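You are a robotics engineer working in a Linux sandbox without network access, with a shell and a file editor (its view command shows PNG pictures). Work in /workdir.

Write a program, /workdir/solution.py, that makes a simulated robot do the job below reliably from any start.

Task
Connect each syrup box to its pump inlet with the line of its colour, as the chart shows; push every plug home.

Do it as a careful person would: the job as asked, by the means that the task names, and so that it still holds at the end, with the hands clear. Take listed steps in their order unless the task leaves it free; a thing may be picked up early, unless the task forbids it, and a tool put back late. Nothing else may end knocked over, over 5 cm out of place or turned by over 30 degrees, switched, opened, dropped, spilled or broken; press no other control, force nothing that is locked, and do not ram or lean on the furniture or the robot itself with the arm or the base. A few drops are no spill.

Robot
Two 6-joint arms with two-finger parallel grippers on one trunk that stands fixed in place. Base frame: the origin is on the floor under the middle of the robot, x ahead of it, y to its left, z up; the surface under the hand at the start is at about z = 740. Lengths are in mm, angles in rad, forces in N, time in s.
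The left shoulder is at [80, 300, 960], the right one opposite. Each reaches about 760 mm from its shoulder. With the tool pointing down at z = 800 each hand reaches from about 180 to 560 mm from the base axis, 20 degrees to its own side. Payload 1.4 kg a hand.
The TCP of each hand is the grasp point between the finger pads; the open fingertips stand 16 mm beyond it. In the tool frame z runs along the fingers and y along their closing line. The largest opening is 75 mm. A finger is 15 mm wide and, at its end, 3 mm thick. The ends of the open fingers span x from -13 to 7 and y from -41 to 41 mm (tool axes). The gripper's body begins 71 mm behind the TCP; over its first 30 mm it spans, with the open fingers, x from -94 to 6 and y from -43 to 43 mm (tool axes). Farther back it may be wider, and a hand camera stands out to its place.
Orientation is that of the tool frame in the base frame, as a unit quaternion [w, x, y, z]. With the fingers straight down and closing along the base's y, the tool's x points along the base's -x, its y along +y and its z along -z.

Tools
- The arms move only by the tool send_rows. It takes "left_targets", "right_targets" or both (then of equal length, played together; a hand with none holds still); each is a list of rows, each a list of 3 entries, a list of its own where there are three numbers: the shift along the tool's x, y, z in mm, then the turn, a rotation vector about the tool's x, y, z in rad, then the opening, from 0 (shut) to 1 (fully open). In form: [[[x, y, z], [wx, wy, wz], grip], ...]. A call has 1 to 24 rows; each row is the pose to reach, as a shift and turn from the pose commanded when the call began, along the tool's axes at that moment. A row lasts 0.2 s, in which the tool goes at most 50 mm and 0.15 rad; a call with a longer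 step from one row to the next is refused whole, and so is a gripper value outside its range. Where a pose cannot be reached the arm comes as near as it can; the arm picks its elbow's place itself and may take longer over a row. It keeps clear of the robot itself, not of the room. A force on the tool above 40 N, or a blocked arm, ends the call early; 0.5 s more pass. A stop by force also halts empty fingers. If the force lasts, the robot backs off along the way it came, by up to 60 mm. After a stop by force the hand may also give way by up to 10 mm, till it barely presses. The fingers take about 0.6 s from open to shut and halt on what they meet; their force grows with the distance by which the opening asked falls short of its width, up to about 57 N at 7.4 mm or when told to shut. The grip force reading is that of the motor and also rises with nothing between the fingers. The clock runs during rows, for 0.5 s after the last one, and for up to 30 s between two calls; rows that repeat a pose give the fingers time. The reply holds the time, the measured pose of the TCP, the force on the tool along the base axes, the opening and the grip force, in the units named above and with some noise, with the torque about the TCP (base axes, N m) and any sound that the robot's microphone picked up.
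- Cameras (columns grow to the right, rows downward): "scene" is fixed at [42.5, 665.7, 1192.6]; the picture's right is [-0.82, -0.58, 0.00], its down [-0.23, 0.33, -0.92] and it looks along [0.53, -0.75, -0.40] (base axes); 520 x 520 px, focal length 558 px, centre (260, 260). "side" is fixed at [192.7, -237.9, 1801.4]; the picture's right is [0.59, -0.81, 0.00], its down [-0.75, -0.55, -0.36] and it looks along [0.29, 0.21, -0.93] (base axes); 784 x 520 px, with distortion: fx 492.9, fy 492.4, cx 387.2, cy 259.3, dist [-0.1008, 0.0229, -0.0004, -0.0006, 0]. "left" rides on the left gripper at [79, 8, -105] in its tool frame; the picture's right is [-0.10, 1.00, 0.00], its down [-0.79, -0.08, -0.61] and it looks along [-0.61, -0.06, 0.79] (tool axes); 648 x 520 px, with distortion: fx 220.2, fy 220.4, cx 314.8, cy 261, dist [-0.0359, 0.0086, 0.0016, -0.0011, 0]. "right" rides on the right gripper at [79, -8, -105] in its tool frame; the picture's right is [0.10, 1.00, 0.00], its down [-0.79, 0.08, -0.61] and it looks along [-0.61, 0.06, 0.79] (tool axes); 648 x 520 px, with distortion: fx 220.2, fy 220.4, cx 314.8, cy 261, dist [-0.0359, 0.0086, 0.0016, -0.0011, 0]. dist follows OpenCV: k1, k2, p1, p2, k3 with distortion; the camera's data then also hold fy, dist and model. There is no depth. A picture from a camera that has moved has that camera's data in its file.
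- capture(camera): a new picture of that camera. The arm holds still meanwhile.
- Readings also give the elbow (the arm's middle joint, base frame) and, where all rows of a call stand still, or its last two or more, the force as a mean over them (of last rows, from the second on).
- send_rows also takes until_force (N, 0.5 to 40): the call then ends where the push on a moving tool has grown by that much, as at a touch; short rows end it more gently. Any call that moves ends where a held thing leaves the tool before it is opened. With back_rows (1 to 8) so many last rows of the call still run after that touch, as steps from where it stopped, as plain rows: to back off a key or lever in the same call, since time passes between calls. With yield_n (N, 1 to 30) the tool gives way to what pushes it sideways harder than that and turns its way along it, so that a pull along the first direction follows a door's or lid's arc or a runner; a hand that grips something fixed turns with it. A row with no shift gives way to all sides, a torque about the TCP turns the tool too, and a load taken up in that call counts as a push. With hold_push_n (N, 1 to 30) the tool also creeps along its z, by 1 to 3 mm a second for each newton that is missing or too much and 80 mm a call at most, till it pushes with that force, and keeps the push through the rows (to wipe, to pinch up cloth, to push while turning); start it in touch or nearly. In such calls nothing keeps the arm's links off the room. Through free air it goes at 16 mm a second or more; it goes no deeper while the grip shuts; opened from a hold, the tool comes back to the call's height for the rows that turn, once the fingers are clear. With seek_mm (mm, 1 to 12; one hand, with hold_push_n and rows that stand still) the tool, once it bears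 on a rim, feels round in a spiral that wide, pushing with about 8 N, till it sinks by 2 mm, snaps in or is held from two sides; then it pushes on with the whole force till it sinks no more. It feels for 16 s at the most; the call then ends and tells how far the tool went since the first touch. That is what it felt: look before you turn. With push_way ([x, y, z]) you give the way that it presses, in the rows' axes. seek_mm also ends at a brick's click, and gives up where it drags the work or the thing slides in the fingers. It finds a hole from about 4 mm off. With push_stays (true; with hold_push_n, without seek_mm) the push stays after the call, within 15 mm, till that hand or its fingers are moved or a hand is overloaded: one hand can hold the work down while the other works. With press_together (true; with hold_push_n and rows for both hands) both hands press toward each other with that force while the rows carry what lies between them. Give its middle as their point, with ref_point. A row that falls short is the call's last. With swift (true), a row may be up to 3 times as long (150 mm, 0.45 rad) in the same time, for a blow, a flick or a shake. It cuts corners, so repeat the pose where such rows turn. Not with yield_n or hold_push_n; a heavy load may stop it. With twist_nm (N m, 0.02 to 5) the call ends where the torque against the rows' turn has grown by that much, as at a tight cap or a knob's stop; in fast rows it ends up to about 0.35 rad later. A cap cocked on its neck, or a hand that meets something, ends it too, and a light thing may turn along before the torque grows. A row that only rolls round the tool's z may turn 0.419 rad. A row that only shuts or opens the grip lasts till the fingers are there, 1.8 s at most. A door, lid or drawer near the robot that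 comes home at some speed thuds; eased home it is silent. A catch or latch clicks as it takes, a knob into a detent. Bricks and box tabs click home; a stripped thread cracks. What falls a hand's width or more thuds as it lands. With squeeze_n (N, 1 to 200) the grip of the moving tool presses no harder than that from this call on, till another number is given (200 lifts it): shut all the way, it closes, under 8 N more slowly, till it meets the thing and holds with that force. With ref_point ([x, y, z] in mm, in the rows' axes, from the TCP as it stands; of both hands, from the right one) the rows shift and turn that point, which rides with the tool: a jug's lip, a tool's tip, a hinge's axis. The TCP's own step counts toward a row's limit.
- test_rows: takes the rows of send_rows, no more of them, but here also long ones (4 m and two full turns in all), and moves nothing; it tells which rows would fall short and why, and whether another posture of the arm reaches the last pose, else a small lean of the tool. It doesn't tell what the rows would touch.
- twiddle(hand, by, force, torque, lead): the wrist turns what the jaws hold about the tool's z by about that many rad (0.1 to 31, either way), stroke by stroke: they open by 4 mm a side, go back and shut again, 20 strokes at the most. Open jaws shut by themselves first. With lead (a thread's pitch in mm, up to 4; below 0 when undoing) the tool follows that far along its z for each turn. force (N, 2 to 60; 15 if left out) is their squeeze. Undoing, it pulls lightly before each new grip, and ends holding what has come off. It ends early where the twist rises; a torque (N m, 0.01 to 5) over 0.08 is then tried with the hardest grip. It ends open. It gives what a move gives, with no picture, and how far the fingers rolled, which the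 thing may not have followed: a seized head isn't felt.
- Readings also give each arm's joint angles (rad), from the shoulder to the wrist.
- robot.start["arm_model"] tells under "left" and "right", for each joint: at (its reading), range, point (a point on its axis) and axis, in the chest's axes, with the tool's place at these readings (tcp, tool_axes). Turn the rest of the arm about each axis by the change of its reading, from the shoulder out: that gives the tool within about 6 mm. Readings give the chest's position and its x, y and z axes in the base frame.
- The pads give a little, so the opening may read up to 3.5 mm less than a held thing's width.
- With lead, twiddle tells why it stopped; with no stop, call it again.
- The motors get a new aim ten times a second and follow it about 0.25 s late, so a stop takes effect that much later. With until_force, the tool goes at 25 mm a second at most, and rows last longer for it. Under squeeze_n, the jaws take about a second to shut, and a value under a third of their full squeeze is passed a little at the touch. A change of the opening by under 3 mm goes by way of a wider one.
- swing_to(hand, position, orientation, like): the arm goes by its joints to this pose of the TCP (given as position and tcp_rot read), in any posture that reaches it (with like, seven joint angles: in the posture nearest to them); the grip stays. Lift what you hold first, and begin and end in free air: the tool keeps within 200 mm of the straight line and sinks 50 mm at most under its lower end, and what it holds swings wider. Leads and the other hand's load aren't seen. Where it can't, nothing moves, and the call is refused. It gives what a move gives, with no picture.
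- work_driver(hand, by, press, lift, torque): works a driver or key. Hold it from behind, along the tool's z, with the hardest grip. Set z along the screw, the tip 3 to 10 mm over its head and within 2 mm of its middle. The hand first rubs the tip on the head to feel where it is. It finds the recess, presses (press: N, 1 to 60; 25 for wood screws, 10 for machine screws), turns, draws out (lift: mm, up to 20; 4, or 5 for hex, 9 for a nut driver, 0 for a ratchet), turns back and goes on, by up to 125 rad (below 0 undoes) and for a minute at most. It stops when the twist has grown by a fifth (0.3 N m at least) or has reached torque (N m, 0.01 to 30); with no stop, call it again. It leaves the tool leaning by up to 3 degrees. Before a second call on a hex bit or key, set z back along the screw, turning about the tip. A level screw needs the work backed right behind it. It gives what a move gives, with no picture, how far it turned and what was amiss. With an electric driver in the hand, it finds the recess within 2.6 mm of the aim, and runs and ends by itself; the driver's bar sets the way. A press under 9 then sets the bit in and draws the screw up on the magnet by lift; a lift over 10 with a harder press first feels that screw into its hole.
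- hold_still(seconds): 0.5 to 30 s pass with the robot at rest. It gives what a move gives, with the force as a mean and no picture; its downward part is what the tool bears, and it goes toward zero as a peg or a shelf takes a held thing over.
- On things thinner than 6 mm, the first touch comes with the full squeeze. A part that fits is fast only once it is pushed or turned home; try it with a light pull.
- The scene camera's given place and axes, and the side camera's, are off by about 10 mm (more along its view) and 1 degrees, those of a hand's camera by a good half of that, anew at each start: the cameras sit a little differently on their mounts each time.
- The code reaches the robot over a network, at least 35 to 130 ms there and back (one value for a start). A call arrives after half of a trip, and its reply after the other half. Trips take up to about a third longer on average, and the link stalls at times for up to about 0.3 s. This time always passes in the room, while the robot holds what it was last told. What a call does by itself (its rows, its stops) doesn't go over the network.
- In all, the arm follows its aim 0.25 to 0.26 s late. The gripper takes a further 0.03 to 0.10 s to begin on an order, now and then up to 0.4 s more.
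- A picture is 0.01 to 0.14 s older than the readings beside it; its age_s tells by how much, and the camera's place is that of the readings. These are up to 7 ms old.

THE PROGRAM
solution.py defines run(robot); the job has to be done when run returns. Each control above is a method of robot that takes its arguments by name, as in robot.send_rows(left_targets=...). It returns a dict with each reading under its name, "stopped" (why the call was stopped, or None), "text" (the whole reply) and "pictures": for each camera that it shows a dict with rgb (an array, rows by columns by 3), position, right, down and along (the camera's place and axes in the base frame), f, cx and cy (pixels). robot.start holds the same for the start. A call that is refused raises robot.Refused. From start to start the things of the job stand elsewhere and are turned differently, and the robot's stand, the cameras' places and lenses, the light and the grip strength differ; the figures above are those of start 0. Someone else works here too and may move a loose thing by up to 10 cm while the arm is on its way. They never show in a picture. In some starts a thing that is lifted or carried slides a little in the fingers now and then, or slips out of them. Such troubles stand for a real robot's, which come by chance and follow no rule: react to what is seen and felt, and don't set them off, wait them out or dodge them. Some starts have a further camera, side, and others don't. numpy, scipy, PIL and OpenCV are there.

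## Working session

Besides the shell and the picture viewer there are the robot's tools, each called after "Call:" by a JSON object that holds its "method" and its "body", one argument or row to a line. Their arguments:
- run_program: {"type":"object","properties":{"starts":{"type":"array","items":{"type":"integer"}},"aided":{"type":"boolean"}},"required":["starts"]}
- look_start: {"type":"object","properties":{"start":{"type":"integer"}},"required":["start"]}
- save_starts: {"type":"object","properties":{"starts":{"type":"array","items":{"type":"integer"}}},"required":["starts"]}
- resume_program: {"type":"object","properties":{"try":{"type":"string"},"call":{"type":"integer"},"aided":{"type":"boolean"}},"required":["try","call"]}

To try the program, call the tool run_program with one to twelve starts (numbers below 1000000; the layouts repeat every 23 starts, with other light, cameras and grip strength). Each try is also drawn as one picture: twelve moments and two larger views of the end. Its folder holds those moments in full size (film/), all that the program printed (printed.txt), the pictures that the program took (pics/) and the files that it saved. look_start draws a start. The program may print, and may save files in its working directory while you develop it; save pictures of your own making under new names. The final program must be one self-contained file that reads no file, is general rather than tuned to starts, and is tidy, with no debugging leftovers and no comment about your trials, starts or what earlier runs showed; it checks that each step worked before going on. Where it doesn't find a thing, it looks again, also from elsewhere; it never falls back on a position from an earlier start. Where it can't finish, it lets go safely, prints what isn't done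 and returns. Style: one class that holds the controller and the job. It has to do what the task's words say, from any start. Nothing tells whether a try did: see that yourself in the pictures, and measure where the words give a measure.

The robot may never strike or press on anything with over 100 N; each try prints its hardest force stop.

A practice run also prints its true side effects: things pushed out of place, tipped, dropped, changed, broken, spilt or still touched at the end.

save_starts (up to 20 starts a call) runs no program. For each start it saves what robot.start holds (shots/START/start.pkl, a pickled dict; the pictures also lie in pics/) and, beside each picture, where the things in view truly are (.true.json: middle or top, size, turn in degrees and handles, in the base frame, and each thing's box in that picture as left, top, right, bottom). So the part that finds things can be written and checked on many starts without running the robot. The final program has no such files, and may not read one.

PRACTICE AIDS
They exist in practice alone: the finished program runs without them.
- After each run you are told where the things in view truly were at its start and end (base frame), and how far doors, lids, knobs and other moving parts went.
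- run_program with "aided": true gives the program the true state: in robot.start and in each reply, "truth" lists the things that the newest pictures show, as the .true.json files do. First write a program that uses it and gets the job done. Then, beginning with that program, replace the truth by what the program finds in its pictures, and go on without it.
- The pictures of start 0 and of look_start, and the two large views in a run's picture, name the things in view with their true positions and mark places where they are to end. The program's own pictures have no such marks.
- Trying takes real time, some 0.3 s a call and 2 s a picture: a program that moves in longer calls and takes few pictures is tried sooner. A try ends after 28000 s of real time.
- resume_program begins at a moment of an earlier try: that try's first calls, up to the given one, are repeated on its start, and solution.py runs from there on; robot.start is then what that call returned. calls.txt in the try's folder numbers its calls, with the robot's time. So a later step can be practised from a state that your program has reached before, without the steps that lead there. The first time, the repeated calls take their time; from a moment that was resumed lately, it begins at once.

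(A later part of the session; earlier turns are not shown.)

```bash
cd /workdir && cat parts/6handle.py
```

```text
    # ---------------------------------------------------------------- handling

    def look_for(self, arm, plug):
        """Looks for a plug close by; gives the picture, and the plug as it lies now or None."""
        view = self.look(arm, search=True)
        self.map_table(view)
        near = [(seen.quality - np.linalg.norm(seen.centre - plug.centre) / 100, seen)
                for seen in self.find_plugs(view, plug.colour)
                if seen.quality > 0.75 and np.linalg.norm(seen.centre - plug.centre) < 130]
        barrel = self.project(view, plug.centre + np.outer(range(-12, 13, 4), plug.axis))
        log(' look_for', self.robot.n, self.sample(view.maps["white"], barrel).mean().round(2), [(p.centre - plug.centre, round(self.heading_of(p.axis) / DEG), round(p.quality, 2), round(p.fit, 2)) for _, p in near])
        if self.sample(view.maps["white"], barrel).mean() < 0.4:  # hidden or shaded, not gone
            near.append((0.85, plug))
        return view, max(near, key=lambda pair: pair[0])[1] if near else None

    def hover(self, plug, port, grasp):
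        """Goes over a plug and looks at it; gives it as it lies now, and a grasp or None."""
        arm = grasp.arm
        for _ in range(3):
            arm.opening = grasp.opening
            if not self.travel(arm, self.grasp_pose(plug, grasp, HOVER)):
                break
            view, plug = self.look_for(arm, plug)
            if plug and not self.has_room(plug, grasp, 0):
                grasp = self.choose_grasp(plug, port, [arm])
            if not (plug and grasp):
                break
            (here, turn), (there, wanted) = self.pose(arm), self.grasp_pose(plug, grasp, HOVER)
            if (np.linalg.norm(there - here) < 30
                    and np.linalg.norm(self.turn_of(turn.T @ wanted)) < 0.4):
                self.mind_hoses(view, plug, grasp)
                return plug, grasp
        return plug, None

    def mind_hoses(self, view, plug, grasp):
        """Narrows a grasp, or keeps it over the hoses, if any lie where the fingers come down."""
        lines = sum(view.loose[colour] for colour in COLOURS if colour != plug.colour)
        position, turn = self.grasp_pose(plug, grasp, 3)
        along = self.squared(plug, grasp)[1]
        asides = np.outer((1, -1), np.arange(10, grasp.opening / 2 + 5)).ravel()
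        spots = (position + turn @ TIP + asides[:, None, None] * np.cross(Z, along)
                 + np.arange(-6, 9, 2)[:, None] * grasp.sense * along)
        shares = self.sample(lines, self.project(view, spots)).mean(axis=1)
        free = np.abs(asides[shares > 0.2]).min(initial=99)
        if free < 99:
            grasp.opening = 26 + 17 * abs(grasp.skew)
        grasp.height = OVER_HOSES if free < 15 else ON_TABLE
        if free < 99: log('  hoses', free)

    def clasp(self, plug, grasp):
        """Lowers the fingers round a plug; they stay shut only if they hold its barrel alone."""
        arm = grasp.arm
        rise = 11 * abs(np.sin(grasp.lean))
        for height in (grasp.height, OVER_HOSES + (grasp.height > 0) * 2):
            self.move(arm, self.grasp_pose(plug, grasp, height + rise), pace=6, learn=False)
            width = self.grip(arm, 0)
            log('  clasp', self.robot.n, G(grasp), height, (self.pose(arm)[0] - self.grasp_pose(plug, grasp, height + rise)[0]) @ self.turn(self.heading_of(plug.axis) * Z), 'width', width)
            if HELD_WIDTH[0] < width < HELD_WIDTH[1]:
                position, turn = self.pose(arm)
                if height == ON_TABLE:
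                    position[2] = TABLE + rise - (turn @ TIP)[2]
                centre, axis = self.squared(plug, grasp)
                arm.held = Record(colour=plug.colour, lay=plug,
                                  centre=(centre - position) @ turn * [1, 0, 1],
                                  axis=self.unit(axis @ turn * [1, 0, 1]))
                break
            self.grip(arm, grasp.opening)
            if width < HELD_WIDTH[0]:
                break

    def pick(self, plug, port, grasp):
        """Picks up a plug; gives the grasp that holds it, or None."""
        plug, grasp = self.hover(plug, port, grasp)
        if not grasp:
            return None
        arm, close = grasp.arm, self.grasp_pose(plug, grasp, 26)
        arm.opening = 3  # shut fingers come down between hanging hoses, and then part them
        if self.move(arm, close, pace=20) and np.linalg.norm(self.pose(arm)[0] - close[0]) < 16:
            self.grip(arm, grasp.opening)
            self.clasp(plug, grasp)
        else: log('  not lowered', self.pose(arm)[0] - close[0])
        self.move(arm, self.grasp_pose(plug, grasp, 50), pace=18)
        return grasp if self.holds(arm) else None

    def holds(self, arm):
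        return bool(arm.held) and self.reading[arm.name + "_opening"] > HELD_WIDTH[0]

    def let_go(self, arm, retreat):
        """Opens the fingers and draws them back."""
        self.grip(arm, 30)
        arm.held = None
        position, turn = self.pose(arm)
        self.move(arm, (position + retreat, turn), pace=15)

    def set_down(self, arm, port):
        """Lays what the hand holds on the table, if it can where it suits its port."""
        spot = self.choose_spot(arm, port) if self.holds(arm) else None
        log(' set_down', self.robot.n, spot and (spot.centre, round(self.heading_of(spot.axis) / DEG)), self.reading[arm.name + '_opening'])
        if spot:
            position, turn = self.held_pose(arm.held, spot.centre, spot.axis)
            self.travel(arm, (position + 35 * Z, turn))
            port.spots.append(spot.centre)
        self.lower(arm)

    def lower(self, arm):
        """Lays what the hand holds straight down."""
        position, turn = self.pose(arm)
        lowest = min((turn @ TIP)[2], (turn @ arm.held.centre)[2] - BARREL_RADIUS)
        for height in (0, 15, 30):
            pose = np.r_[position[:2], TABLE + height - lowest], turn
            if self.reading[arm.name + "_opening"] > 2 and self.fits(arm, pose, 30, 2):
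                self.move(arm, pose, pace=12, learn=False)
                break
        self.let_go(arm, 45 * Z)

    def tug(self, port, end):
        """Pinches a line near an end that cannot be taken, and draws that into the open."""
        hose, grasp = self.choose_pinch(port.colour, end) or (None, None)
        log('TUG', self.robot.n, port.colour, end, hose and (hose.centre, grasp.arm.name, grasp.tilt, grasp.lean))
        if not hose:
            return
        arm = grasp.arm
        self.failed.append((hose.centre, None))
        self.make_way(arm, hose.centre)
        arm.opening = grasp.opening
        if not self.travel(arm, self.grasp_pose(hose, grasp, HOVER)):
            return
        view, asides = self.look(arm), np.arange(-24, 25)
        spots = hose.centre + np.outer(asides, np.cross(Z, hose.axis))
        shares = self.sample(view.maps[port.colour], self.project(view, spots + 4 * Z))
        scores = np.convolve(shares, np.ones(7) / 7, "same") - np.abs(asides) / 100
        hose.centre = spots[scores.argmax()]
        log('  hose', asides[scores.argmax()], scores.max().round(2))
        if scores.max() < 0.4 or not self.has_room(hose, grasp, -2):
            return
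        self.move(arm, self.grasp_pose(hose, grasp, 30), self.grasp_pose(hose, grasp, ON_TABLE),
                  pace=12, learn=False)
        if self.grip(arm, 0) > 2:
            log('  width', self.reading[arm.name + '_opening'], self.haul(hose.centre, end, port)[-1])
            self.draw(arm, self.haul(hose.centre, end, port))
        self.let_go(arm, 55 * Z)

    def draw(self, arm, corners):
        """Draws a pinched hose on step by step, no further than it follows, and lays it down.

        The higher the hand goes, the more it leans toward its shoulder.
        """
        start, turn = self.pose(arm)
        for shift in np.vstack([np.linspace(a, b, int(np.linalg.norm(b - a) / 20) + 2)[1:]
                                for a, b in zip([0 * Z, *corners], corners)]):
            lean = self.unit(np.cross(start + shift - arm.points[0], Z)) * max(shift[2] - 60, 0)
            pose = start + shift, self.turn(lean / 250) @ turn
            if not (self.fits(arm, pose, 26, -3) and self.move(arm, pose, pace=20, learn=False)
                    and np.linalg.norm(self.pose(arm)[0] - pose[0]) < 15):
                log('  held back', shift, self.pose(arm)[0] - pose[0])
                break
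        low = np.r_[self.pose(arm)[0][:2], start[2] + 15], turn
        if self.fits(arm, low, 26, -3):
            self.move(arm, low, pace=15, learn=False)

    def measure_hold(self, view, pitch=False):
        """Finds how the plug lies between the fingers. Its barrel's rear face shows as a disc
        of deep colour; for its pitch, its front rim has to stand before a socket's pale ring."""
        held, (position, turn) = view.arm.held, view.tool
        frame = np.array([held.axis, Y, np.cross(held.axis, Y)])
        middle = held.centre * [1, 0, 1]
        shifts = np.moveaxis(np.mgrid[-18:13:2.0, -1.5:1.6:0.3, -9:9.1:0.25], 0, 3)

        def rim(name, end, angles, radius):
            spokes = np.outer(np.cos(angles * DEG), frame[2]) + np.outer(np.sin(angles * DEG), Y)
            points = (middle + end * BARREL_END * held.axis + shifts @ frame
                      + radius * spokes[:, None, None, None])
            return self.sample(view.maps[name], self.project(view, position + points @ turn.T))

        inner, outer = (rim("pale", -1, np.linspace(-145, 145, 24), r) for r in (7.9, 9.3))
        rear = np.tanh((outer - inner) / 0.9).mean(axis=0)
        inner, outer = (rim("grey", 1, np.linspace(-49, 49, 11), r) for r in (8.0, 9.6))
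        inner, outer = np.array([inner, outer]) / (np.percentile(outer, 95) + 1)
        front = (np.tanh((outer - inner) / 0.4) - 4 * np.clip(inner - 0.5, 0, 1)).mean(axis=0)
        rise = shifts[0, 0, :, 2] - shifts[0, 0, :, 2:]
        sight = (view.arm.camera[0] - middle) @ frame.T
        hidden = rise < 4 + 2 * BARREL_END * sight[2] / sight[0]
        scores = (rear[..., None] + 0.4 * pitch * np.where(hidden, 0.1, front[:, :, None])
                  - 0.01 * np.abs(rise) - np.abs(shifts) @ [[0.015], [0], [0.005]])
        best = np.unravel_index(scores.argmax(), scores.shape)
        log('  hold', self.robot.n, shifts[best[:3]], rise[best[2:]], scores.max().round(2))
        held.centre = middle + (shifts[best[:3]] + Z * rise[best[2:]] / 2) @ frame
        held.axis = self.unit(2 * BARREL_END * held.axis + rise[best[2:]] * frame[2])

    def tip_offset(self, arm, port):
        """How deep the held plug's tip is in a port, and how far aside and above."""
        position, turn = self.pose(arm)
        tip = position + turn @ (arm.held.centre + NOZZLE_END * arm.held.axis)
        return (tip - self.socket(port.front, port.index)[0]) @ self.front(port.front)[1]

    def present(self, arm, port):
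        """Holds the plug before its port, or beside it if that is hidden, and measures both."""
        arm.strain = np.zeros(6)
        for aside in (0, 70 * arm.side, -70 * arm.side):
            pose = self.port_pose(arm.held, port, 45, (aside, 10 + abs(aside) / 2))
            if not (self.travel(arm, pose) and self.holds(arm)):
                return False
            self.loosen(port.front, 2, 0.02)
            view = self.look(arm, search=True)
            log(' present', self.robot.n, port.front in view.seen, self.state[self.slots[port.front]], H(self, arm))
            if port.front in view.seen:
                self.measure_hold(view)
                return self.serves(arm, port, arm.held) and (
                    abs(self.tip_offset(arm, port)[1]) < 35
                    or self.travel(arm, self.port_pose(arm.held, port, 45, (0, 10))))
        return False

    def line_up(self, arm, port, run_up):
        """Brings the plug's tip close before its port, looking as it goes.

        Gives False if the port is lost from sight or a caught line holds the hand back.
        """
        if not self.move(arm, self.port_pose(arm.held, port, 20), pace=20):
            return False
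        for gap, gain, tolerance in ((11, 0.85, 4.0), (5, 0.55, 1.5)):
            for _ in range(4):
                if not self.land(arm, self.port_pose(arm.held, port, gap, AIM), run_up, gain):
                    return False
                astray = np.linalg.norm(self.tip_offset(arm, port)[1:] - AIM)
                if astray < tolerance:
                    break
                log('  astray', self.tip_offset(arm, port).round())
            if astray > tolerance + 4:
                return False
            self.loosen(port.front, 0.5, 0.005)
            view = self.look(arm)
            log('  gap', gap, self.robot.n, port.front in view.seen, self.tip_offset(arm, port), arm.strain * 1000)
        self.measure_hold(view, pitch=True)
        return port.front in view.seen and self.holds(arm)

    def touch(self, arm, port, offset, run_up):
        """Runs the plug's tip against a socket, and so learns how far off the plug is held."""
        for _ in range(4):
            if not self.land(arm, self.port_pose(arm.held, port, -OVERRUN, offset), run_up, 0):
                return False
            depth = self.tip_offset(arm, port)[0]
            log('  peck', self.robot.n, offset, self.tip_offset(arm, port))
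            sight = arm.held.centre - arm.camera[0]
            arm.held.centre = arm.held.centre - depth * sight / (sight @ arm.held.axis)
            if -2 < depth < OVERRUN - 1.7:
                break
        return self.holds(arm)

    def bear(self, arm, port, offset, force):
        """Pushes the held plug along its port with a force; gives its tip's offset then."""
        pose = self.port_pose(arm.held, port, -self.tip_offset(arm, port)[0], offset)
        self.press(arm, pose, arm.held.centre + NOZZLE_END * arm.held.axis,
                   force * self.socket(port.front, port.index)[1])
        log('   F', force, self.tip_offset(arm, port), self.reading[arm.name + '_force'], self.snapped)
        return self.tip_offset(arm, port)

    def push(self, arm, port, offset, entered=False):
        """Pushes harder and harder till the plug snaps home; False if it would not go in."""
        depths, self.snapped = [self.tip_offset(arm, port)[0]], False
        forces = [*LIGHT_PUSHES, *HARD_PUSHES]
        while forces and len(depths) < 16 and self.holds(arm) and not self.snapped:
            if forces[0] in HARD_PUSHES and not entered:
                break
            depth, *aside = self.bear(arm, port, offset, forces[0])
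            depths.append(depth)
            if forces[0] in HARD_PUSHES and depth < 4:
                break
            entered = entered or depth - depths[1] > 3.1
            offset = aside + np.clip(offset - aside, -2.5, 2.5)
            if depth - depths[-2] < 3.5:
                forces.pop(0)
        self.relax(arm)
        port.done = self.snapped
        return entered or port.done

    def sticks(self, arm, port):
        """Whether the held plug withstands a light pull."""
        before = self.tip_offset(arm, port)
        after = self.bear(arm, port, before[1:], -2.5)
        self.relax(arm)
        return before[0] - after[0] < 4.5

    def leave(self, arm, port):
        """Lets go of a plug in its port; a box may have slid back under the push."""
        port.filled = True
        self.follow(port, self.tip_offset(arm, port)[0] - NOZZLE_END + BARREL_END)
        self.let_go(arm, 30 * Z - 12 * self.socket(port.front, port.index)[1])

    def follow(self, port, slide):
        if port.front != "pump":
            way = self.socket(port.front)[1]
            self.state[self.slots[port.front]][:2] += max(slide, 0) * way[:2]
            self.loosen(port.front, 5, 0.08)

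    def plug_in(self, arm, port):
        """Feels for the socket with the held plug and pushes it in, or else draws it back."""
        if not self.present(arm, port):
            return
        run_up = self.run_up(arm, self.port_pose(arm.held, port, 0),
                             arm.held.centre + NOZZLE_END * arm.held.axis,
                             self.socket(port.front, port.index)[1])
        lined_up, drift = False, np.zeros(2)
        for count, wanted in enumerate(AIM + PECKS, 1):
            offset = wanted - lined_up * drift
            if not ((lined_up or self.line_up(arm, port, run_up))
                    and self.touch(arm, port, offset, run_up)):
                break
            drift[0] = 0.7 * np.clip(self.tip_offset(arm, port)[1] - offset[0], -8, 8)
            gave_way = self.push(arm, port, offset)
            depth = self.tip_offset(arm, port)[0]
            if port.done or gave_way and self.sticks(arm, port) or not self.holds(arm):
                return self.leave(arm, port)
            lined_up = not gave_way and count % 5 > 0 and abs(drift[0]) < 3
            if gave_way:
                self.follow(port, depth)
                if not self.present(arm, port):
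                    break
        self.move(arm, self.port_pose(arm.held, port, 45), pace=12)

    def push_home(self, port):
        """Takes hold of a plug that sticks in its port, and pushes it home."""
        arm = max(self.arms.values(), key=lambda arm: arm.side * self.seat(port)[0][1])
        held = self.ideal_hold(port.colour)
        log('HANDLE', self.robot.n, self.reading['clock'], port.colour, port.front, 'push_home')
        self.make_way(arm, self.seat(port)[0])
        arm.opening = 32
        if not self.travel(arm, self.port_pose(held, port, 15, (0, 45))):
            return
        self.loosen(port.front, 2, 0.02)
        plug = self.plug_at(self.look(arm), port)
        log('  at', plug.fit, plug.centre - self.seat(port)[0])
        position, turn = self.held_pose(held, plug.centre - 3 * plug.axis, self.seat(port)[1])
        port.filled, over = plug.fit > SEEN, (position + 25 * Z, turn)
        if not (port.filled and self.move(arm, over, (position, turn), pace=10)):
            return
        if HELD_WIDTH[0] < self.grip(arm, 0) < HELD_WIDTH[1] + 1:
            arm.held = held
            self.push(arm, port, self.tip_offset(arm, port)[1:], entered=True)
            port.pushes += 1
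        self.let_go(arm, 30 * Z - 12 * plug.axis)
```

```bash
cd /workdir && cat parts/0head.py parts/1motion.py
```

```text
"""Connects each syrup box to its pump inlet with the line of its colour.

Lengths are in mm, angles in rad. A pose is a pair (position, rotation matrix).
"Read" poses are those that the motors report; all others are corrected by a
calibration that the hand cameras keep up against the fronts of boxes and pump.
"""
import itertools
from types import SimpleNamespace as Record

import cv2
import numpy as np
from scipy.optimize import linear_sum_assignment
from scipy.spatial.transform import Rotation

DEG = np.pi / 180
X, Y, Z = np.eye(3)
SPOKES = np.array([(0, np.cos(a), np.sin(a)) for a in np.arange(24) * 15 * DEG])
SIDES = {"left": 1, "right": -1}
JOINTS = [0, 1, 3, 4, 5, 6]
JOINT_STIFFNESS = np.array([80e3, 80e3, 80e3, 10e3, 10e3, 10e3])  # N mm / rad
JOINT_SLACK = np.array([2.5, 1.5, 2, 4, 4, 4]) / 1000  # their play from picture to picture
# How far a joint's aim leads it when it runs down and up; refined while working.
FRICTION_LEAD = np.array([[-6, -22, -18, -17, -16, -15], [6, 18, 12, 16, 16, 15]]) / 1000
MOST_STRAIN = np.array([40, 40, 40, 80, 80, 80]) / 1000  # extra lead against a line's pull

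# Hue, its tolerance and the least saturation of each line and label.
COLOURS = {"red": (2, 12, 0.5), "yellow": (49, 8, 0.52), "blue": (223, 18, 0.4),
           "orange": (23.5, 7, 0.5), "green": (120, 34, 0.32)}
# The digits 1 to 5 as pen strokes: x and y of each point in turn.
DIGITS = [(2, 5, 9, 0, 9, 24, 1, 24, 16, 24),
          (1, 6, 4, 1, 8, 0, 13, 1, 15, 6, 12, 11, 4, 18, 1, 24, 16, 24),
          (1, 5, 4, 1, 10, 0, 14, 3, 14, 8, 7, 12, 14, 14, 15, 19, 12, 23, 5, 24, 1, 19),
          (12, 24, 12, 0, 0, 17, 17, 17),
          (15, 0, 3, 0, 2, 11, 8, 9, 14, 11, 15, 17, 13, 23, 5, 24, 1, 19)]
TABLE_COLOUR = np.array([200, 185, 160])
FRONTS = [*COLOURS, "pump"]

TABLE = 740.0
EDGE = 240.0  # about how far the table reaches out before the fronts
SIGHT = 750.0  # how far a hand camera sees well
TRUNK_LIMIT = 192.0  # the least x of a hand camera
SOCKET_HEIGHT = 45.0
INLET_PITCH = 46.0
SIZES = {name: np.array([150, 250, 120] if name == "pump" else [150, 110, 135]) for name in FRONTS}
GRID_STEP = 2
GRID = np.moveaxis(np.mgrid[170:690:GRID_STEP, -720:720:GRID_STEP, TABLE:TABLE + 1][..., 0], 0, 2)

# A plug, measured along its axis from the middle of its coloured barrel.
BARREL_RADIUS = 9.0
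BARREL_END = 15.0
NOZZLE_END = 31.0
FERRULE_END = -27.0
LINE_LENGTH = 550.0
SEEN = 0.36  # the share of its outline at which a plug in a socket counts as seen
LIKELY, SURE = 0.7, 1.0  # qualities of a lying plug's match

# The hand leans back by TILT to keep its body off the boxes; TIP is then its lowest point.
TILT = 42 * DEG
OTHER_TILTS = (25 * DEG, 10 * DEG, -5 * DEG)
TIP = np.array([5.7, 0.0, 16.0])
WRIST = np.array([-44.0, 0.0, -166.0])
GRASP_BEHIND = 11.0
HELD_WIDTH = (13.5, 17.9)
HOVER, OVER_HOSES, ON_TABLE = 75.0, 5.5, -3.0  # heights aimed at with TIP
CARRY_PACE = 28.0
LEAST_LAG, MOST_LAG = 24.0, 45.0  # a hand is held back; at a first try and at the last
TIME_LIMIT = 2400.0

# Where the tip is aimed, aside and above a socket, and where it feels round from there.
# It is run OVERRUN past the socket's face, and so slides down that by a few mm.
AIM = np.array([0.0, 1.6])
PECKS = np.array([(0, 0), (0, -2.2), (0, 2.5), (2, 0), (-2, 0),
                  (0, 0), (1.8, -3), (-1.8, -3), (2, 3), (-2, 3)])
OVERRUN = 5.0
LIGHT_PUSHES, HARD_PUSHES = (3.0, 6.5, 10.0), (18.0, 22.0, 26.0)  # N

# Places to look from: x, y, z, heading and tilt. The outlooks' x counts from the row of fronts.
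APART = (320, 320, 1010, 0, 0)
SURVEY = [(330, 160, 960, -10, 42), (340, 300, 930, -50, 30), (340, 240, 940, 30, 35)]
FARTHER_OUT = [(330, 450, 980, 0, 40), (330, 120, 1020, -25, 30), (330, 330, 1020, 15, 30)]
OUTLOOKS = [(-160, 320, 925, 0, 13), (-135, 170, 960, -10, 8), (-145, 430, 940, -10, 12)]


class SyrupLines:
    def __init__(self, robot):
        self.robot = robot
        self.reading = dict(robot.start)
        self.arms = {name: self.make_arm(name, 13 * i) for i, name in enumerate(SIDES)}
        # The calibration holds, for each arm, joint offsets, shoulder sag and camera
        # mount, and then x, y and turn of each front.
        arm = [0.01, 0.02, 0.02, 0.04, 0.04, 0.06, 0.02, 7, 7, 7, 0.01, 0.01, 0.01]
        self.state = np.zeros(26 + 3 * len(FRONTS))
        self.spread = np.diag(np.square(2 * arm + [50, 50, 0.2] * len(FRONTS)))
        self.slots = {name: slice(26 + 3 * i, 29 + 3 * i) for i, name in enumerate(FRONTS)}
        self.found = set()
        self.chart = np.zeros((5, 5))
        self.ports = []
        self.ground = {}
        self.failed = []
        self.snapped = False

    # ---------------------------------------------------------------- geometry

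    @staticmethod
    def turn(vector):
        return cv2.Rodrigues(np.asarray(vector, float))[0]

    @staticmethod
    def turn_of(matrix):
        return Rotation.from_matrix(matrix).as_rotvec()

    @staticmethod
    def unit(vectors):
        return vectors / (np.linalg.norm(vectors, axis=-1, keepdims=True) + 1e-12)

    @staticmethod
    def level(heading):
        return np.stack([np.cos(heading), np.sin(heading), 0.0 * heading], -1)

    @staticmethod
    def distance(points, place):
        """How far points are from a place, seen from above."""
        return np.linalg.norm((points - place)[..., :2], axis=-1)

    @staticmethod
    def heading_of(axis):
        return np.arctan2(axis[1], axis[0])

    def attitude(self, heading, tilt, lean=0.0):
        """Tool axes: fingers down, camera looking along heading, leaning back and aside."""
        return (self.turn(heading * Z) @ self.turn(lean * X) @ self.turn(-tilt * Y)
                @ np.diag([-1.0, 1.0, -1.0]))

    def make_arm(self, name, first):
        start = self.robot.start
        model = start["arm_model"][name]
        chest, axes = np.array(start["chest position"]), np.array(start["chest axes"])
        tool = Rotation.from_matrix((np.array(model["tool_axes"]) @ axes).T).as_matrix()
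        picture = start["pictures"][name]
        upright = np.c_[picture["right"], picture["down"], picture["along"]] * [-1, -1, 1]
        arm = Record(
            name=name, side=SIDES[name], slot=slice(first, first + 13),
            zero=np.array(model["at"])[JOINTS], limits=np.array(model["range"])[JOINTS].T,
            points=chest + np.array(model["point"])[JOINTS] @ axes,
            axes=self.unit(np.array(model["axis"])[JOINTS] @ axes),
            tool=(chest + np.array(model["tcp"]) @ axes, tool),
            lead=FRICTION_LEAD.copy(), slack=np.zeros(6), strain=np.zeros(6),
            held=None, leash=MOST_LAG, gains=None, opening=min(start[name + "_opening"], 75.0))
        arm.camera = ((picture["position"] - arm.tool[0]) @ tool,
                      Rotation.from_matrix(tool.T @ upright).as_matrix())
        arm.joints = self.inverse(arm, self.read_pose(arm), arm.zero)[0]
        arm.aim = arm.joints.copy()
        return arm

    def forward(self, arm, joints):
        """The tool's position and axes, and a point on and the direction of each joint axis."""
        turn, shift, points, axes = np.eye(3), np.zeros(3), [], []
        for point, axis, angle in zip(arm.points, arm.axes, joints - arm.zero):
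            points.append(turn @ point + shift)
            axes.append(turn @ axis)
            turn = turn @ self.turn(axis * angle)
            shift = points[-1] - turn @ point
        return turn @ arm.tool[0] + shift, turn @ arm.tool[1], np.array(points), np.array(axes)

    def inverse(self, arm, pose, joints=(0, 0.9, 1.6, 0.3, 1.57, 0)):
        """Joint angles for a pose, without regard to their ends, and whether they reach it."""
        joints = np.array(joints, float)
        for _ in range(30):
            position, turn, points, axes = self.forward(arm, joints)
            error = np.r_[(pose[0] - position) / 200, self.turn_of(pose[1] @ turn.T)]
            if error @ error < 1e-9:
                return joints, True
            rates = np.c_[np.cross(axes, position - points) / 200, axes]
            step = np.linalg.solve(rates @ rates.T + 1e-3 * np.eye(6), rates @ error)
            joints += step * min(1.0, 0.5 / np.abs(step).max())
        return joints, False

    def read_pose(self, arm):
        w, x, y, z = self.reading[arm.name + "_tcp_rot"]
        return (np.array(self.reading[arm.name + "_position"], float),
                Rotation.from_quat([x, y, z, w]).as_matrix())

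    def reach_of(self, arm, joints):
        """How far out the wrist is, from about -1 to 1: the shoulder sags with it."""
        points = self.forward(arm, joints)[2]
        return np.linalg.norm((points[3] - points[1])[:2]) / 200 - 1.5

    def offsets(self, arm, joints):
        """True joint angles less read ones."""
        own = self.state[arm.slot]
        return own[:6] + arm.slack + np.eye(6)[1] * own[6] * self.reach_of(arm, joints)

    def pose(self, arm):
        return self.forward(arm, arm.joints + self.offsets(arm, arm.joints))[:2]

    def joints_for(self, arm, pose, margin=0.0):
        """The joint readings at which the tool has this pose, or None if there are none."""
        joints, reached = self.inverse(arm, pose)
        joints -= self.offsets(arm, joints)
        low, high = arm.limits
        stretched = joints[2] < 0.35 + 2 * margin
        if not reached or stretched or min(*(joints - low), *(high - joints)) < 0.035 + margin:
            return None
        position, turn = self.forward(arm, joints)[:2]
        camera = position + turn @ arm.camera[0]
        return joints if camera[0] > TRUNK_LIMIT + 150 * margin else None

    # ------------------------------------------------------------------ motion

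    def note(self, reply):
        self.reading.update(reply)
        self.snapped |= "snap" in str(reply.get("heard"))
        for arm in self.arms.values():
            joints = np.array(self.reading[arm.name + "_joint angles"])[JOINTS]
            arm.joints = self.inverse(arm, self.read_pose(arm), joints)[0]

    def send(self, arm, aims, **options):
        """Plays joint aims as rows, one each; False if the robot stopped on the way."""
        aims = np.clip(aims, arm.limits[0] + 0.004, arm.limits[1] - 0.004)
        for first in range(0, len(aims), 24):
            origin, axes = self.forward(arm, arm.aim)[:2]
            rows = []
            for aim in aims[first:first + 24]:
                position, turn = self.forward(arm, aim)[:2]
                rows.append([((position - origin) @ axes).tolist(),
                             self.turn_of(axes.T @ turn).tolist(), arm.opening / 75])
            try:
                self.note(self.robot.send_rows(**{arm.name + "_targets": rows}, **options))
                failed = self.reading["stopped"] or "out of reach" in self.reading["text"]
            except self.robot.Refused:
                failed = True
            arm.aim = aim
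            if failed:
                for either in self.arms.values():
                    self.rest(either)
                return False
        return True

    def rest(self, arm):
        """Commands the pose where the arm is, so that the commanded pose is known."""
        arm.aim = arm.joints.copy()
        try:
            self.note(self.robot.swing_to(
                hand=arm.name, position=self.reading[arm.name + "_position"],
                orientation=self.reading[arm.name + "_tcp_rot"],
                like=self.reading[arm.name + "_joint angles"]))
        except self.robot.Refused:
            pass

    def steps(self, arm, start, goal, pace):
        """Joint aims from start to goal that move the tool by at most pace each."""
        probes = [self.forward(arm, joints) for joints in np.linspace(start, goal, 7)]
        count = max(max(np.linalg.norm(b[0] - a[0]) / pace,
                        np.linalg.norm(self.turn_of(a[1].T @ b[1])) / min(0.13, pace / 120))
                    for a, b in zip(probes, probes[1:]))
        return list(np.linspace(start, goal, int(6 * count) + 2)[1:])

    def led(self, arm, joints, change):
        """The aim at which joints that run in the sense of change come to rest there."""
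        return joints + np.where(change > 0, arm.lead[1], arm.lead[0])

    def learn_friction(self, arm, goal, change):
        for j in np.flatnonzero(np.abs(change) > 0.012):
            arm.lead[int(change[j] > 0), j] += np.clip(goal[j] - arm.joints[j], -0.015, 0.015) / 2
        arm.lead = np.clip(arm.lead, FRICTION_LEAD - 0.03, FRICTION_LEAD + 0.03)

    def drive(self, arm, way, pace=35.0, learn=True):
        """Goes through joint readings, leading each joint by what its friction holds back."""
        aims = [arm.aim]
        for previous, goal in zip([arm.joints, *way], way):
            change = goal - previous
            aim = np.where(np.abs(change) > 0.001, self.led(arm, goal, change), aims[-1])
            aims += self.steps(arm, aims[-1], aim, pace)
        easing = [aims[-1] + share * (aims[-2] - aims[-1]) for share in (0.4, 0.12, 0, 0)]
        if not self.send(arm, aims[1:-1] + easing):
            return False
        if learn and not arm.held:
            self.learn_friction(arm, goal, change)
        return True

    def lag(self, arm, joints):
        """How far the tool is from where these joint readings would have it."""
        return np.linalg.norm(self.read_pose(arm)[0] - self.forward(arm, joints)[0])

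    def move(self, arm, *poses, pace=35.0, learn=True):
        """Goes through poses; False if one is out of reach or the arm was stopped."""
        way = [self.joints_for(arm, pose) for pose in poses]
        return all(joints is not None for joints in way) and self.drive(arm, way, pace, learn)

    def run_up(self, arm, pose, point, way):
        """A joint motion that brings a point of the tool straight in and turns every joint."""
        goal, changes = self.inverse(arm, pose)[0], []
        for yaw, pitch in itertools.product((-0.03, 0, 0.03), repeat=2):
            turn = self.turn(yaw * Z) @ pose[1] @ self.turn(pitch * Y)
            start = pose[0] + (pose[1] - turn) @ point - 12 * way
            changes.append(goal - self.inverse(arm, (start, turn), goal)[0])
        return max(changes, key=lambda change: np.abs(change[:5]).min())

    def land(self, arm, pose, run_up, gain):
        """Backs off and runs up to a pose: joints that start from rest would stick or jump.

        The share gain of what they miss it by is added to their lead for the next time.
        """
        goal = self.joints_for(arm, pose)
        if goal is None:
            return False
        back = self.led(arm, goal + arm.strain - run_up, -run_up)
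        aim = self.led(arm, goal + arm.strain, run_up)
        if not self.send(arm, [*self.steps(arm, arm.aim, back, 15), back,
                               *np.linspace(aim - run_up, aim, 5), aim]):
            return False
        missed = np.clip(goal - arm.joints, -MOST_STRAIN / 2, MOST_STRAIN / 2)
        arm.strain = np.clip(arm.strain + gain * missed, -MOST_STRAIN, MOST_STRAIN)
        return True

    def press(self, arm, pose, point, force):
        """Aims so far past a pose that the soft joints there bear a force at a tool's point.

        A hard push is left to the robot's force control, and taken off again at once.
        """
        goal = self.joints_for(arm, pose, -0.08)
        if goal is None:
            return
        ahead = self.inverse(arm, (pose[0] + 2 * self.unit(force), pose[1]), goal)[0]
        change = ahead - self.offsets(arm, goal) - goal
        position, turn, pivots, hinges = self.forward(arm, ahead)
        give = np.cross(hinges, position + turn @ point - pivots) @ force / JOINT_STIFFNESS
        aim = np.where(np.abs(change) > 0.001, self.led(arm, goal, change), goal) + give
        aims = self.steps(arm, arm.aim, aim + arm.strain, 45)
        if np.linalg.norm(force) < HARD_PUSHES[0] - 1:
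            self.send(arm, aims)
        else:
            way = self.unit(force) @ self.forward(arm, arm.aim)[1]
            self.send(arm, aims + aims[-1:] * 4, push_way=way.tolist(),
                      hold_push_n=float(np.linalg.norm(force)))
            log('   hard', self.robot.n, self.reading[arm.name + '_force'], self.reading.get(arm.name + '_mean force'), self.pose(arm)[0] - pose[0], self.turn_of(self.pose(arm)[1] @ pose[1].T) / DEG)
            self.rest(arm)

    def relax(self, arm):
        """Takes a push off."""
        aim = arm.joints + arm.lead.mean(axis=0) + arm.strain
        self.send(arm, self.steps(arm, arm.aim, aim, 45))

    def grip(self, arm, opening):
        """Sets the fingers' opening and gives the one that they reach."""
        arm.opening = opening
        for _ in range(3):
            if self.send(arm, [arm.aim] * 2):
                break
        return self.reading[arm.name + "_opening"]
```

```bash
cd /workdir && cat parts/5plan.py parts/3plugs.py; cat e9.py e14.py mk.sh t_near.py
```

```text
    # ---------------------------------------------------------------- planning

    def hand_shape(self, arm, joints, opening):
        """Centres and radii of balls that stand for a hand, and for the plug in it."""
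        position, turn, pivots, _ = self.forward(arm, joints + self.offsets(arm, joints))
        half = opening / 2
        edges = np.vstack([np.linspace((-13, half + 3, 16), (-55, half + 18, -36), 8),
                           np.linspace((-55, half + 18, -36), (-94, half + 28, -57), 6),
                           np.linspace((-55, half + 4, -36), (-94, half + 8, -57), 6),
                           np.linspace((-20, half + 15, -22), (-44, half + 30, -62), 5),
                           np.linspace((6, half + 3, 16), (8, half + 31, -62), 8),
                           np.linspace((-94, 0, -71), (-94, 43, -71), 3),
                           list(itertools.product((-94, -44, 6), [43], (-71, -101)))])
        balls = [(*point, 0) for point in np.vstack([edges, edges * [1, -1, 1]])]
        balls += [(*WRIST, 36), (*WRIST + 36 * Z, 36), (*arm.camera[0], 26), (35, 0, -105, 12)]
        if arm.held:
            balls += [(*arm.held.centre + along * arm.held.axis, 0) for along in (-25, 12)]
        balls = np.array(balls)
        wrist = position + turn @ WRIST
        shaft = self.unit(pivots[4] - wrist)
        lid = 85 * shaft + 30 * SPOKES[::3, 1:] @ [turn[:, 2], np.cross(shaft, turn[:, 2])]
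        return (np.vstack([position + balls[:, :3] @ turn.T, wrist + 55 * shaft, wrist + lid]),
                np.r_[balls[:, 3], 34, [9] * len(lid)])

    def clearance(self, arm, joints, opening):
        """How far a hand keeps from boxes, pump and seated plugs, and its body from the table."""
        centres, radii = self.hand_shape(arm, joints, opening)
        blocks = [(name, SIZES[name] * [0.5, 0, 0.5], SIZES[name] / 2) for name in self.found]
        blocks += [(port.front, (-22, INLET_PITCH * (2 - port.index), SOCKET_HEIGHT), (22, 9, 9))
                   for port in self.ports if port.done]
        least = np.min((centres[:, 2] - radii - TABLE)[radii > 0])
        for name, middle, half in blocks:
            foot, axes = self.front(name)
            out = np.abs((centres - foot) @ axes - middle) - half
            gaps = np.linalg.norm(np.maximum(out, 0), axis=1) + np.minimum(out.max(axis=1), 0)
            least = min(least, np.min(gaps - radii))
        return least

    def fits(self, arm, pose, opening, room, margin=0.0):
        """Whether the hand reaches a pose and has room there."""
        joints = self.joints_for(arm, pose, margin) if arm.side * pose[0][1] > -200 else None
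        return joints is not None and self.clearance(arm, joints, opening) > room

    def travel(self, arm, goal):
        """Goes to a pose by the lowest way that keeps clear; False if it did not get there."""
        start, last = self.pose(arm), self.joints_for(arm, goal)
        if last is None:
            return False
        opening = max(arm.opening, self.reading[arm.name + "_opening"])
        room = min(22, *(self.clearance(arm, joints, opening) for joints in (arm.joints, last))) - 2
        ways = [[self.joints_for(arm, (np.r_[place[:2] - back * X[:2], TABLE + height], turn))
                 for place, turn in (start, goal) if place[2] < TABLE + height - 10 or back]
                for height, back in itertools.product((HOVER, 120, 190, 260), (0, 40, 80))]
        for way in sorted(ways, key=lambda way: sum(joints is None for joints in way)):
            way = [joints for joints in way if joints is not None] + [last]
            path = [joints for a, b in zip([arm.joints, *way], way)
                    for joints in self.steps(arm, a, b, 20)]
            if all(self.clearance(arm, joints, opening) > room for joints in path):
                if arm.held:
                    return self.carry(arm, path)
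                return self.drive(arm, way) and self.lag(arm, last) < MOST_LAG
        log(' NO WAY', self.robot.n, start[0], goal[0], room)
        return False

    def carry(self, arm, path):
        """Takes a plug along a path in short legs, and gives up where a caught line holds it."""
        lag = 0
        while path and lag < arm.leash:
            count = 3 if lag < 12 else 1
            leg, path = path[:count], path[count:]
            if not self.drive(arm, leg, CARRY_PACE):
                return False
            lag = self.lag(arm, leg[-1])
            if lag > 12: log('  lag', round(lag))
        if lag >= arm.leash: log('  held back', self.robot.n, round(lag))
        return lag < arm.leash

    def squared(self, plug, grasp):
        """Centre and axis of a lying plug once fingers that close askew have turned it."""
        axis = self.level(self.heading_of(plug.axis) + grasp.skew)
        return plug.centre + 7 * (axis - plug.axis), axis

    def grasp_pose(self, plug, grasp, height):
        """The pose with the fingertips round a lying plug and so high over the table."""
        centre, axis = self.squared(plug, grasp)
        heading = self.heading_of(grasp.sense * axis)
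        turn = self.attitude(heading, grasp.tilt, grasp.lean)
        up = -self.attitude(heading, 0, grasp.lean)[:, 2]
        tips = centre - GRASP_BEHIND * grasp.tilt / TILT * self.level(heading)
        return tips + up * (TABLE + height - tips[2]) / up[2] - turn @ TIP, turn

    def ideal_hold(self, colour):
        turn = self.attitude(0, TILT)
        return Record(colour=colour, axis=X @ turn,
                      centre=TIP + np.array([GRASP_BEHIND, 0, BARREL_RADIUS]) @ turn)

    def held_pose(self, held, centre, axis):
        """The pose that brings a held plug to a place, with the fingers closing level."""
        aside = self.unit(np.cross(Z, axis)) * np.sign(held.axis @ [-1, 0, 1])
        turn = (np.c_[axis, aside, np.cross(axis, aside)]
                @ np.array([held.axis, Y, np.cross(held.axis, Y)]))
        return centre - turn @ held.centre, turn

    def port_pose(self, held, port, gap, offset=(0, 0)):
        """The pose with a held plug's tip so far before a port, and aside and above by offset."""
        mouth, way = self.socket(port.front, port.index)
        shift = self.front(port.front)[1] @ [-gap - NOZZLE_END, *offset]
        return self.held_pose(held, mouth + shift, way)

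    def serves(self, arm, port, held=None):
        """Whether an arm can push a plug home, held as it is or else as it should be."""
        if not held and port.front != "pump" and arm.side * self.seat(port)[0][1] < -100:
            return False
        room, margin = (-2, 0.0) if held else (-30, 0.04)
        held = held or self.ideal_hold(port.colour)
        return all(self.fits(arm, self.port_pose(held, port, gap), 17, room, margin)
                   for gap in (BARREL_END - NOZZLE_END, 20))

    def has_room(self, plug, grasp, spare=2.0):
        """Whether the hand can come down for a grasp, with so much to spare."""
        room = spare + (2 if grasp.opening > 30 else -1)
        return all(self.fits(grasp.arm, self.grasp_pose(plug, grasp, height), grasp.opening,
                             room, spare / 100) for height in (0, 35, HOVER))

    def choose_grasp(self, plug, port, arms):
        """The best way to pick up a plug; it is direct if it serves to push the plug home."""
        options = []
        for arm in arms:
            serves, far_over = self.serves(arm, port), arm.side * plug.centre[1] < -150
            for sense, tilt, lean, (skew, opening) in itertools.product(
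                    (1, -1), (TILT, *OTHER_TILTS), (0, 10, -10, 20, -20, 30, -30),
                    ((0, 33), (0, 26), (13, 35), (-13, 35), (26, 39), (-26, 39))):
                direct = serves and sense == 1 and tilt == TILT and abs(lean) < 30
                cost = ((abs(lean) + abs(skew)) / 30 + abs(lean) // 30 + (opening < 30) / 2
                        + 0.9 * far_over + 2.5 * self.setbacks(plug, (arm.name, sense)))
                if not direct:
                    cost += 3 + abs(tilt / DEG - 25) / 50 + (sense < 0) + (not serves) / 2
                options.append(Record(arm=arm, sense=sense, tilt=tilt, lean=lean * DEG,
                                      skew=skew * DEG, opening=opening, direct=direct, cost=cost))
        beyond = set()
        for grasp in sorted(options, key=lambda option: option.cost):
            kind = grasp.arm.name, grasp.sense, grasp.tilt, grasp.skew
            if not (grasp.lean or kind in beyond
                    or self.fits(grasp.arm, self.grasp_pose(plug, grasp, 0), 0, -np.inf, -0.2)):
                beyond.add(kind)
            if kind not in beyond and self.has_room(plug, grasp):
                return grasp
        return None

    def choose_pinch(self, colour, end):
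        """A free stretch of hose near a line's end and a grasp for it, or None."""
        own = cv2.GaussianBlur(self.ground[colour], (0, 0), 1.5)
        dx, dy = np.gradient(own)
        across = np.arctan2(*(cv2.GaussianBlur(product, (0, 0), 4)
                              for product in (2 * dx * dy, dx * dx - dy * dy))) / 2
        costs = self.distance(GRID, end) + 400 * self.crowding(colour)
        for centre, _ in self.failed:
            costs += 60 * (self.distance(GRID, centre) < 25)
        for port in self.ports:
            if port.done or port.filled:
                costs += 120 * (self.distance(GRID, self.seat(port)[0] - 50 * X) < 55)
        out = self.row() - GRID[..., 0]
        cells = np.argwhere((own > 0.55) & (self.distance(GRID, end) > 45)
                            & (out > 15) & (out < EDGE - 5))
        arms = sorted(self.arms.values(), key=lambda arm: -arm.side * end[1])
        for cell, lean, arm, sense, tilt in itertools.product(
                sorted(map(tuple, cells), key=lambda cell: costs[cell])[:600:10],
                (0, 0.3, -0.3), arms, (1, -1), (0.0, 0.4)):
            hose = Record(centre=GRID[cell], axis=self.level(across[cell] + np.pi / 2))
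            grasp = Record(arm=arm, sense=sense, tilt=tilt, lean=lean, skew=0.0, opening=26)
            if self.has_room(hose, grasp, 4):
                return hose, grasp
        return None

    def haul(self, pinch, end, port):
        """Corners of the way, counted from a pinch, that brings a line's end into the open."""
        middle = self.row() - 130
        if self.row() - end[0] > EDGE:  # it hangs down, and is lifted over the other lines
            aside = np.sign(self.seat(port)[0][1] - pinch[1]) * Y
            top = (middle - pinch[0]) * X + 210 * Z
            return [60 * Z, top, top + 180 * aside, top + 110 * aside - 180 * Z]
        beyond_end = np.linalg.norm(pinch - end) > 130 or abs(middle - end[0]) < 45
        goal = pinch + 60 * beyond_end * self.unit(pinch - end) + (middle - end[0]) * X
        return [20 * Z, [np.clip(goal[0], middle - 70, middle + 60), goal[1], TABLE + 28] - pinch]

    def setbacks(self, plug, way=None):
        """How often picking has failed at this plug's place, in one way or in any."""
        return sum(np.linalg.norm(centre - plug.centre) < 20 and way in (None, tried)
                   for centre, tried in self.failed)

    def crowding(self, colour):
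        """How much of the other lines lies round each cell of the grid."""
        return cv2.GaussianBlur(sum(self.ground[other] for other in COLOURS if other != colour),
                                (0, 0), 10 / GRID_STEP)

    def on_grid(self, values, points):
        return self.sample(values, (np.atleast_2d(points) - GRID[0, 0])[:, 1::-1] / GRID_STEP)

    def choose_spot(self, arm, port):
        """A free place to lay the held plug, where it can be taken so as to be pushed home."""
        lay = arm.held.lay
        here = lay.centre if port.front == "pump" else self.pose(arm)[0]
        backs, ys, twists = np.mgrid[50:191:20, -540:541:20, -45:46:15].reshape(3, -1)
        centres = np.c_[self.row() - backs, ys, np.full(len(ys), TABLE + BARREL_RADIUS)]
        # Once a plug is let go, its springy hose turns it most of the way back into line.
        trails = (centres - lay.centre + 150 * lay.axis)[:, :2]
        laid, sprung = (self.level(self.heading_of(trails.T) + share * twists * DEG)
                        for share in (1, 0.15))
        costs = (self.distance(centres, here) / 150
                 + self.distance(centres, self.seat(port)[0]) / 400
                 + np.maximum(150 - np.linalg.norm(trails, axis=1), 0) / 100
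                 + (twists / 150) ** 2 - (laid - sprung)[:, 0] / 5)
        if port.front != "pump":  # laid beyond the pump, a line winds round the others
            seat = self.seat(port)[0][1]
            costs += np.maximum(np.abs(ys - seat) - abs(here[1] - seat) - 60, 0) / 25
        crowding = self.crowding(port.colour)
        for along in (-25, 0, 25):
            costs += 8 * self.on_grid(crowding, centres + along * sprung)
        for centre in port.spots:
            costs += 2 * (self.distance(centres, centre) < 45)
        for other in self.ports:
            if other.colour == port.colour and other.done:
                spans = self.distance(centres - 100 * laid, self.seat(other)[0] - 100 * X)
                costs += np.maximum(spans - (LINE_LENGTH - 150), 0) / 10
        grasps = [Record(arm=taker, sense=1, tilt=TILT, lean=0.0, skew=skew)
                  for taker in self.arms.values() if self.serves(taker, port)
                  for skew in (0.3, -0.3)]
        costs += 20 * np.all([grasp.arm.side * ys < -170 for grasp in grasps], axis=0)
        halfway, limit = None, np.inf
        for i in np.argsort(costs)[:2000]:
            if costs[i] > limit:
                break
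            spot, then = (Record(centre=centres[i], axis=axes[i]) for axes in (laid, sprung))
            position, turn = self.held_pose(arm.held, spot.centre, spot.axis)
            if not all(self.fits(arm, (position + up * Z, turn), 30, 10, 0.02) for up in (12, 35)):
                continue
            if any(self.fits(grasp.arm, self.grasp_pose(then, grasp, 0), 35, 8, 0.06)
                   for grasp in grasps):
                return spot
            if not halfway and self.distance(spot.centre, lay.centre) > 100:
                halfway, limit = spot, costs[i] + 4
        return halfway

    def row(self):
        """The x of the row of fronts."""
        return np.median([self.front(name)[0][0] for name in self.found])

    # ------------------------------------------------------------------- plugs

    def barrel_outline(self, view, centre, axis):
        """Points of a barrel's silhouette, with the directions along and out of it."""
        sight = view.eye - centre
        ahead = sight @ axis
        up = self.unit(sight - ahead * axis)
        aside = np.cross(axis, up)
        graze = np.arccos(min(BARREL_RADIUS / max(sight @ up, 1e-6), 1.0))
        angles = (np.arange(40) - 19.5) * np.pi / 20
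        spokes = np.outer(np.cos(angles), up) + np.outer(np.sin(angles), aside)
        facing = np.abs(angles) < graze
        rows = []
        for end in (1, -1):
            lid_shown = end * ahead > BARREL_END
            for spoke in spokes[facing != lid_shown]:
                rows.append([end * BARREL_END * axis + BARREL_RADIUS * spoke,
                             np.cross(axis, spoke), spoke + end * axis])
        for side in (1, -1):
            spoke = np.cos(graze) * up + side * np.sin(graze) * aside
            for along in np.linspace(2 - BARREL_END, BARREL_END - 2, 9):
                rows.append([along * axis + BARREL_RADIUS * spoke, axis, spoke])
        points, along, outward = np.transpose(rows, (1, 0, 2))
        return centre + points, along, outward

    def barrel_shown(self, view, centre, axis, points):
        """Which outline points neither the fingers nor the plug's thin ends cover."""
        position, turn = view.tool
        free = self.in_sight(view, points, view.hand)
        free |= (points - position) @ turn[:, 0] > TIP[0] + 1
        rays = self.unit(points - view.eye)
        toward = np.sign((view.eye - centre) @ axis)
        for along in (17, 21, 25, 29):
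            spot = centre + toward * along * axis - view.eye
            free &= np.linalg.norm(np.cross(rays, spot), axis=1) > 6.2
        return free

    def fit_plug(self, view, colour, centre, axis, doubt):
        """Fits a plug's barrel to a picture, from a guess.

        doubt tells how far the guess may be off: along the axis, aside and upward,
        then in heading and in pitch. The result's fit is the share of the outline seen.
        """
        aside = self.unit(np.cross(Z, axis))
        frame = np.array([axis, aside, np.cross(axis, aside)])
        change, stiffness = np.zeros(5), np.diag(np.array(doubt, float) ** -2)
        plug = Record(colour=colour, centre=centre, axis=axis)
        for reach in (6, 5, 4, 3, 2, 1.5, 1.5):
            points, along, outward = self.barrel_outline(view, plug.centre, plug.axis)
            found, normals, sure = self.find_edges(view, colour, points, along, outward, reach)
            shown = self.barrel_shown(view, plug.centre, plug.axis, points)
            misfit, rates = self.misfit(view, points, found, normals)
            rates = rates @ frame.T
            table = np.c_[rates, rates[:, 1:] * ((points - plug.centre) @ plug.axis)[:, None]]
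            table[:, 3:] -= rates[:, :1] * ((points - plug.centre) @ frame[1:].T)
            weighted = table.T * (sure & shown) / (1 + (2 * misfit / reach) ** 2) ** 2 / 0.4 ** 2
            change -= np.linalg.solve(weighted @ table + stiffness,
                                      weighted @ misfit + stiffness @ change)
            plug.centre = centre + change[:3] @ frame
            plug.axis = self.unit(axis + change[3:] @ frame[1:])
        plug.fit = np.sum(sure & shown & (np.abs(misfit) < 0.7)) / max(shown.sum(), 20)
        return plug

    def plug_at(self, view, port):
        """The best fit of a plug that sticks in a port, home or not."""
        centre, axis = self.seat(port)
        return max((self.fit_plug(view, port.colour, centre - out * axis, axis,
                                  (4, 1.5, 1, 0.04, 0.04)) for out in (2, 10)),
                   key=lambda plug: plug.fit)

    def map_table(self, view):
        """Notes where each colour lies on the table, and what of the table is in sight."""
        solids = []
        for name in self.found:
            foot, axes = self.front(name)
            corners = np.array(list(itertools.product((0, 1), (-0.5, 0.5), (0.19, 1))))
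            solids.append(foot + corners * SIZES[name] @ axes.T)
        view.blocked = np.maximum(view.hidden, self.cover(view, solids))
        view.loose = {colour: view.maps[colour] * (1 - view.blocked) for colour in COLOURS}

    def plug_scores(self, view, colour, centres, headings):
        """How like a lying plug the picture is at each centre and heading, up to about 1."""
        axes = self.level(headings)
        sight = self.unit(view.eye - centres.mean(axis=0))
        across = self.unit(np.cross(axes, sight))

        def seen(image, alongs, asides):
            offsets = (np.reshape(alongs, (-1, 1, 1, 1)) * axes
                       + np.reshape(asides, (-1, 1, 1)) * across)
            return self.sample(image, self.project(view, centres[:, None, None, None] + offsets))

        own = view.loose[colour]
        barrel = seen(own, (-12, -6, 0, 6, 12), (-6, 0, 6)).mean(axis=(1, 2))
        flanks = seen(own, (-12, -4, 4, 12), (-12.5, 12.5)).mean(axis=(1, 2))
        necks = seen(own, (-26, -21, 21, 26), (-8, 8)).mean(axis=(1, 2))
        bare = sum(seen(own, (19 * end, 23 * end, 27 * end), 0).min(axis=(1, 2)) for end in (1, -1))
        hose = seen(own, (-34, -41, -48, -55), (-3, 0, 3)).max(axis=2).mean(axis=1)
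        beyond = seen(own, (28, 34, 41, 48), (-3, 0, 3)).max(axis=2).mean(axis=1)
        nozzle, ferrule = (seen(view.maps["grey"], (20 * end, 25 * end), 0).mean(axis=(1, 2))
                           for end in (1, -1))
        return (0.7 * (barrel - flanks) - 0.2 * (necks + bare) + 0.22 * (hose - beyond)
                + 0.08 * np.tanh((nozzle - ferrule) / 40))

    def find_plugs(self, view, colour):
        """The plugs of a colour that lie on the table in a picture."""
        plugs = []
        for centre in self.blobs(view, view.loose[colour], BARREL_RADIUS)[:12]:
            headings = np.arange(0, 360, 10) * DEG
            for step in (3.0, 1.0):
                centres = centre + step * np.mgrid[-2:3, -2:3, 0:1].reshape(3, -1).T
                scores = self.plug_scores(view, colour, centres, headings)
                i, j = np.unravel_index(scores.argmax(), scores.shape)
                centre, headings = centres[i], headings[j] + np.arange(-8, 9, 2) * DEG
            if scores.max() > 0.45:
                plug = self.fit_plug(view, colour, centre, self.level(headings[4]),
                                     (3, 3, 0.3, 0.06, 0.01))
                plug.quality = scores.max() + plug.fit / 2
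                plug.distance = np.linalg.norm(centre - view.eye)
                plugs.append(plug)
        return plugs

def run(robot):
    global TIME_LIMIT
    TIME_LIMIT=1500
    r=Rec(robot); j=r.job=SyrupLines(r)
    try: j.run()
    except Exception: log(traceback.format_exc())
    log('END',j.reading['clock'],[(p.colour,p.front) for p in j.ports if not p.done])
def run(robot):
    r,j=restore(robot,'024_start61',454)
    for p in j.ports: p.guesses=3
    try:
        global TIME_LIMIT
        TIME_LIMIT=j.reading['clock']+260
        j.work()
    except Exception: log(traceback.format_exc())
    log('END',j.reading['clock'],[(p.colour,p.front) for p in j.ports if not p.done])
#!/bin/bash
cd /workdir; cat parts/*.py dev.py $1 > solution.py; python3 -m py_compile solution.py
from replay import *
import time
def state(run,n):
    st,C=calls(run); two=[k for k in caps(C) if k<=n][-2:]
    vs={}
    for k in two:
        jj,v=view_at(st,C,k); jj.map_table(v); vs[v.arm.name]=v
    j=jj; j.ground={}
    for v in vs.values(): v.arm=j.arms[v.arm.name]
    j.look_from=lambda arm,*a: vs[arm.name]
    return j,j.scan(S.OUTLOOKS[0])
if __name__=='__main__':
  for n in map(int,sys.argv[2:]):
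    j,pairs=state(sys.argv[1],n); j.failed=[]
    print(n,'pump',j.state[j.slots['pump']],[(p.colour,p.front[:1]) for p in j.ports if not p.done])
    t=time.time(); c=j.choose(pairs); print('->',c[0].colour,c[1].front,'%.1fs'%(time.time()-t))
```

```bash
cd /workdir && grep -n "HANDLE\|DONE\|FAILED\|TUG" runs/027_start2572/printed.txt | head -60; sed -n 1,40p runs/027_start2572/printed.txt | cut -c1-200
```

```text
Not done: red line not home in the red socket
```

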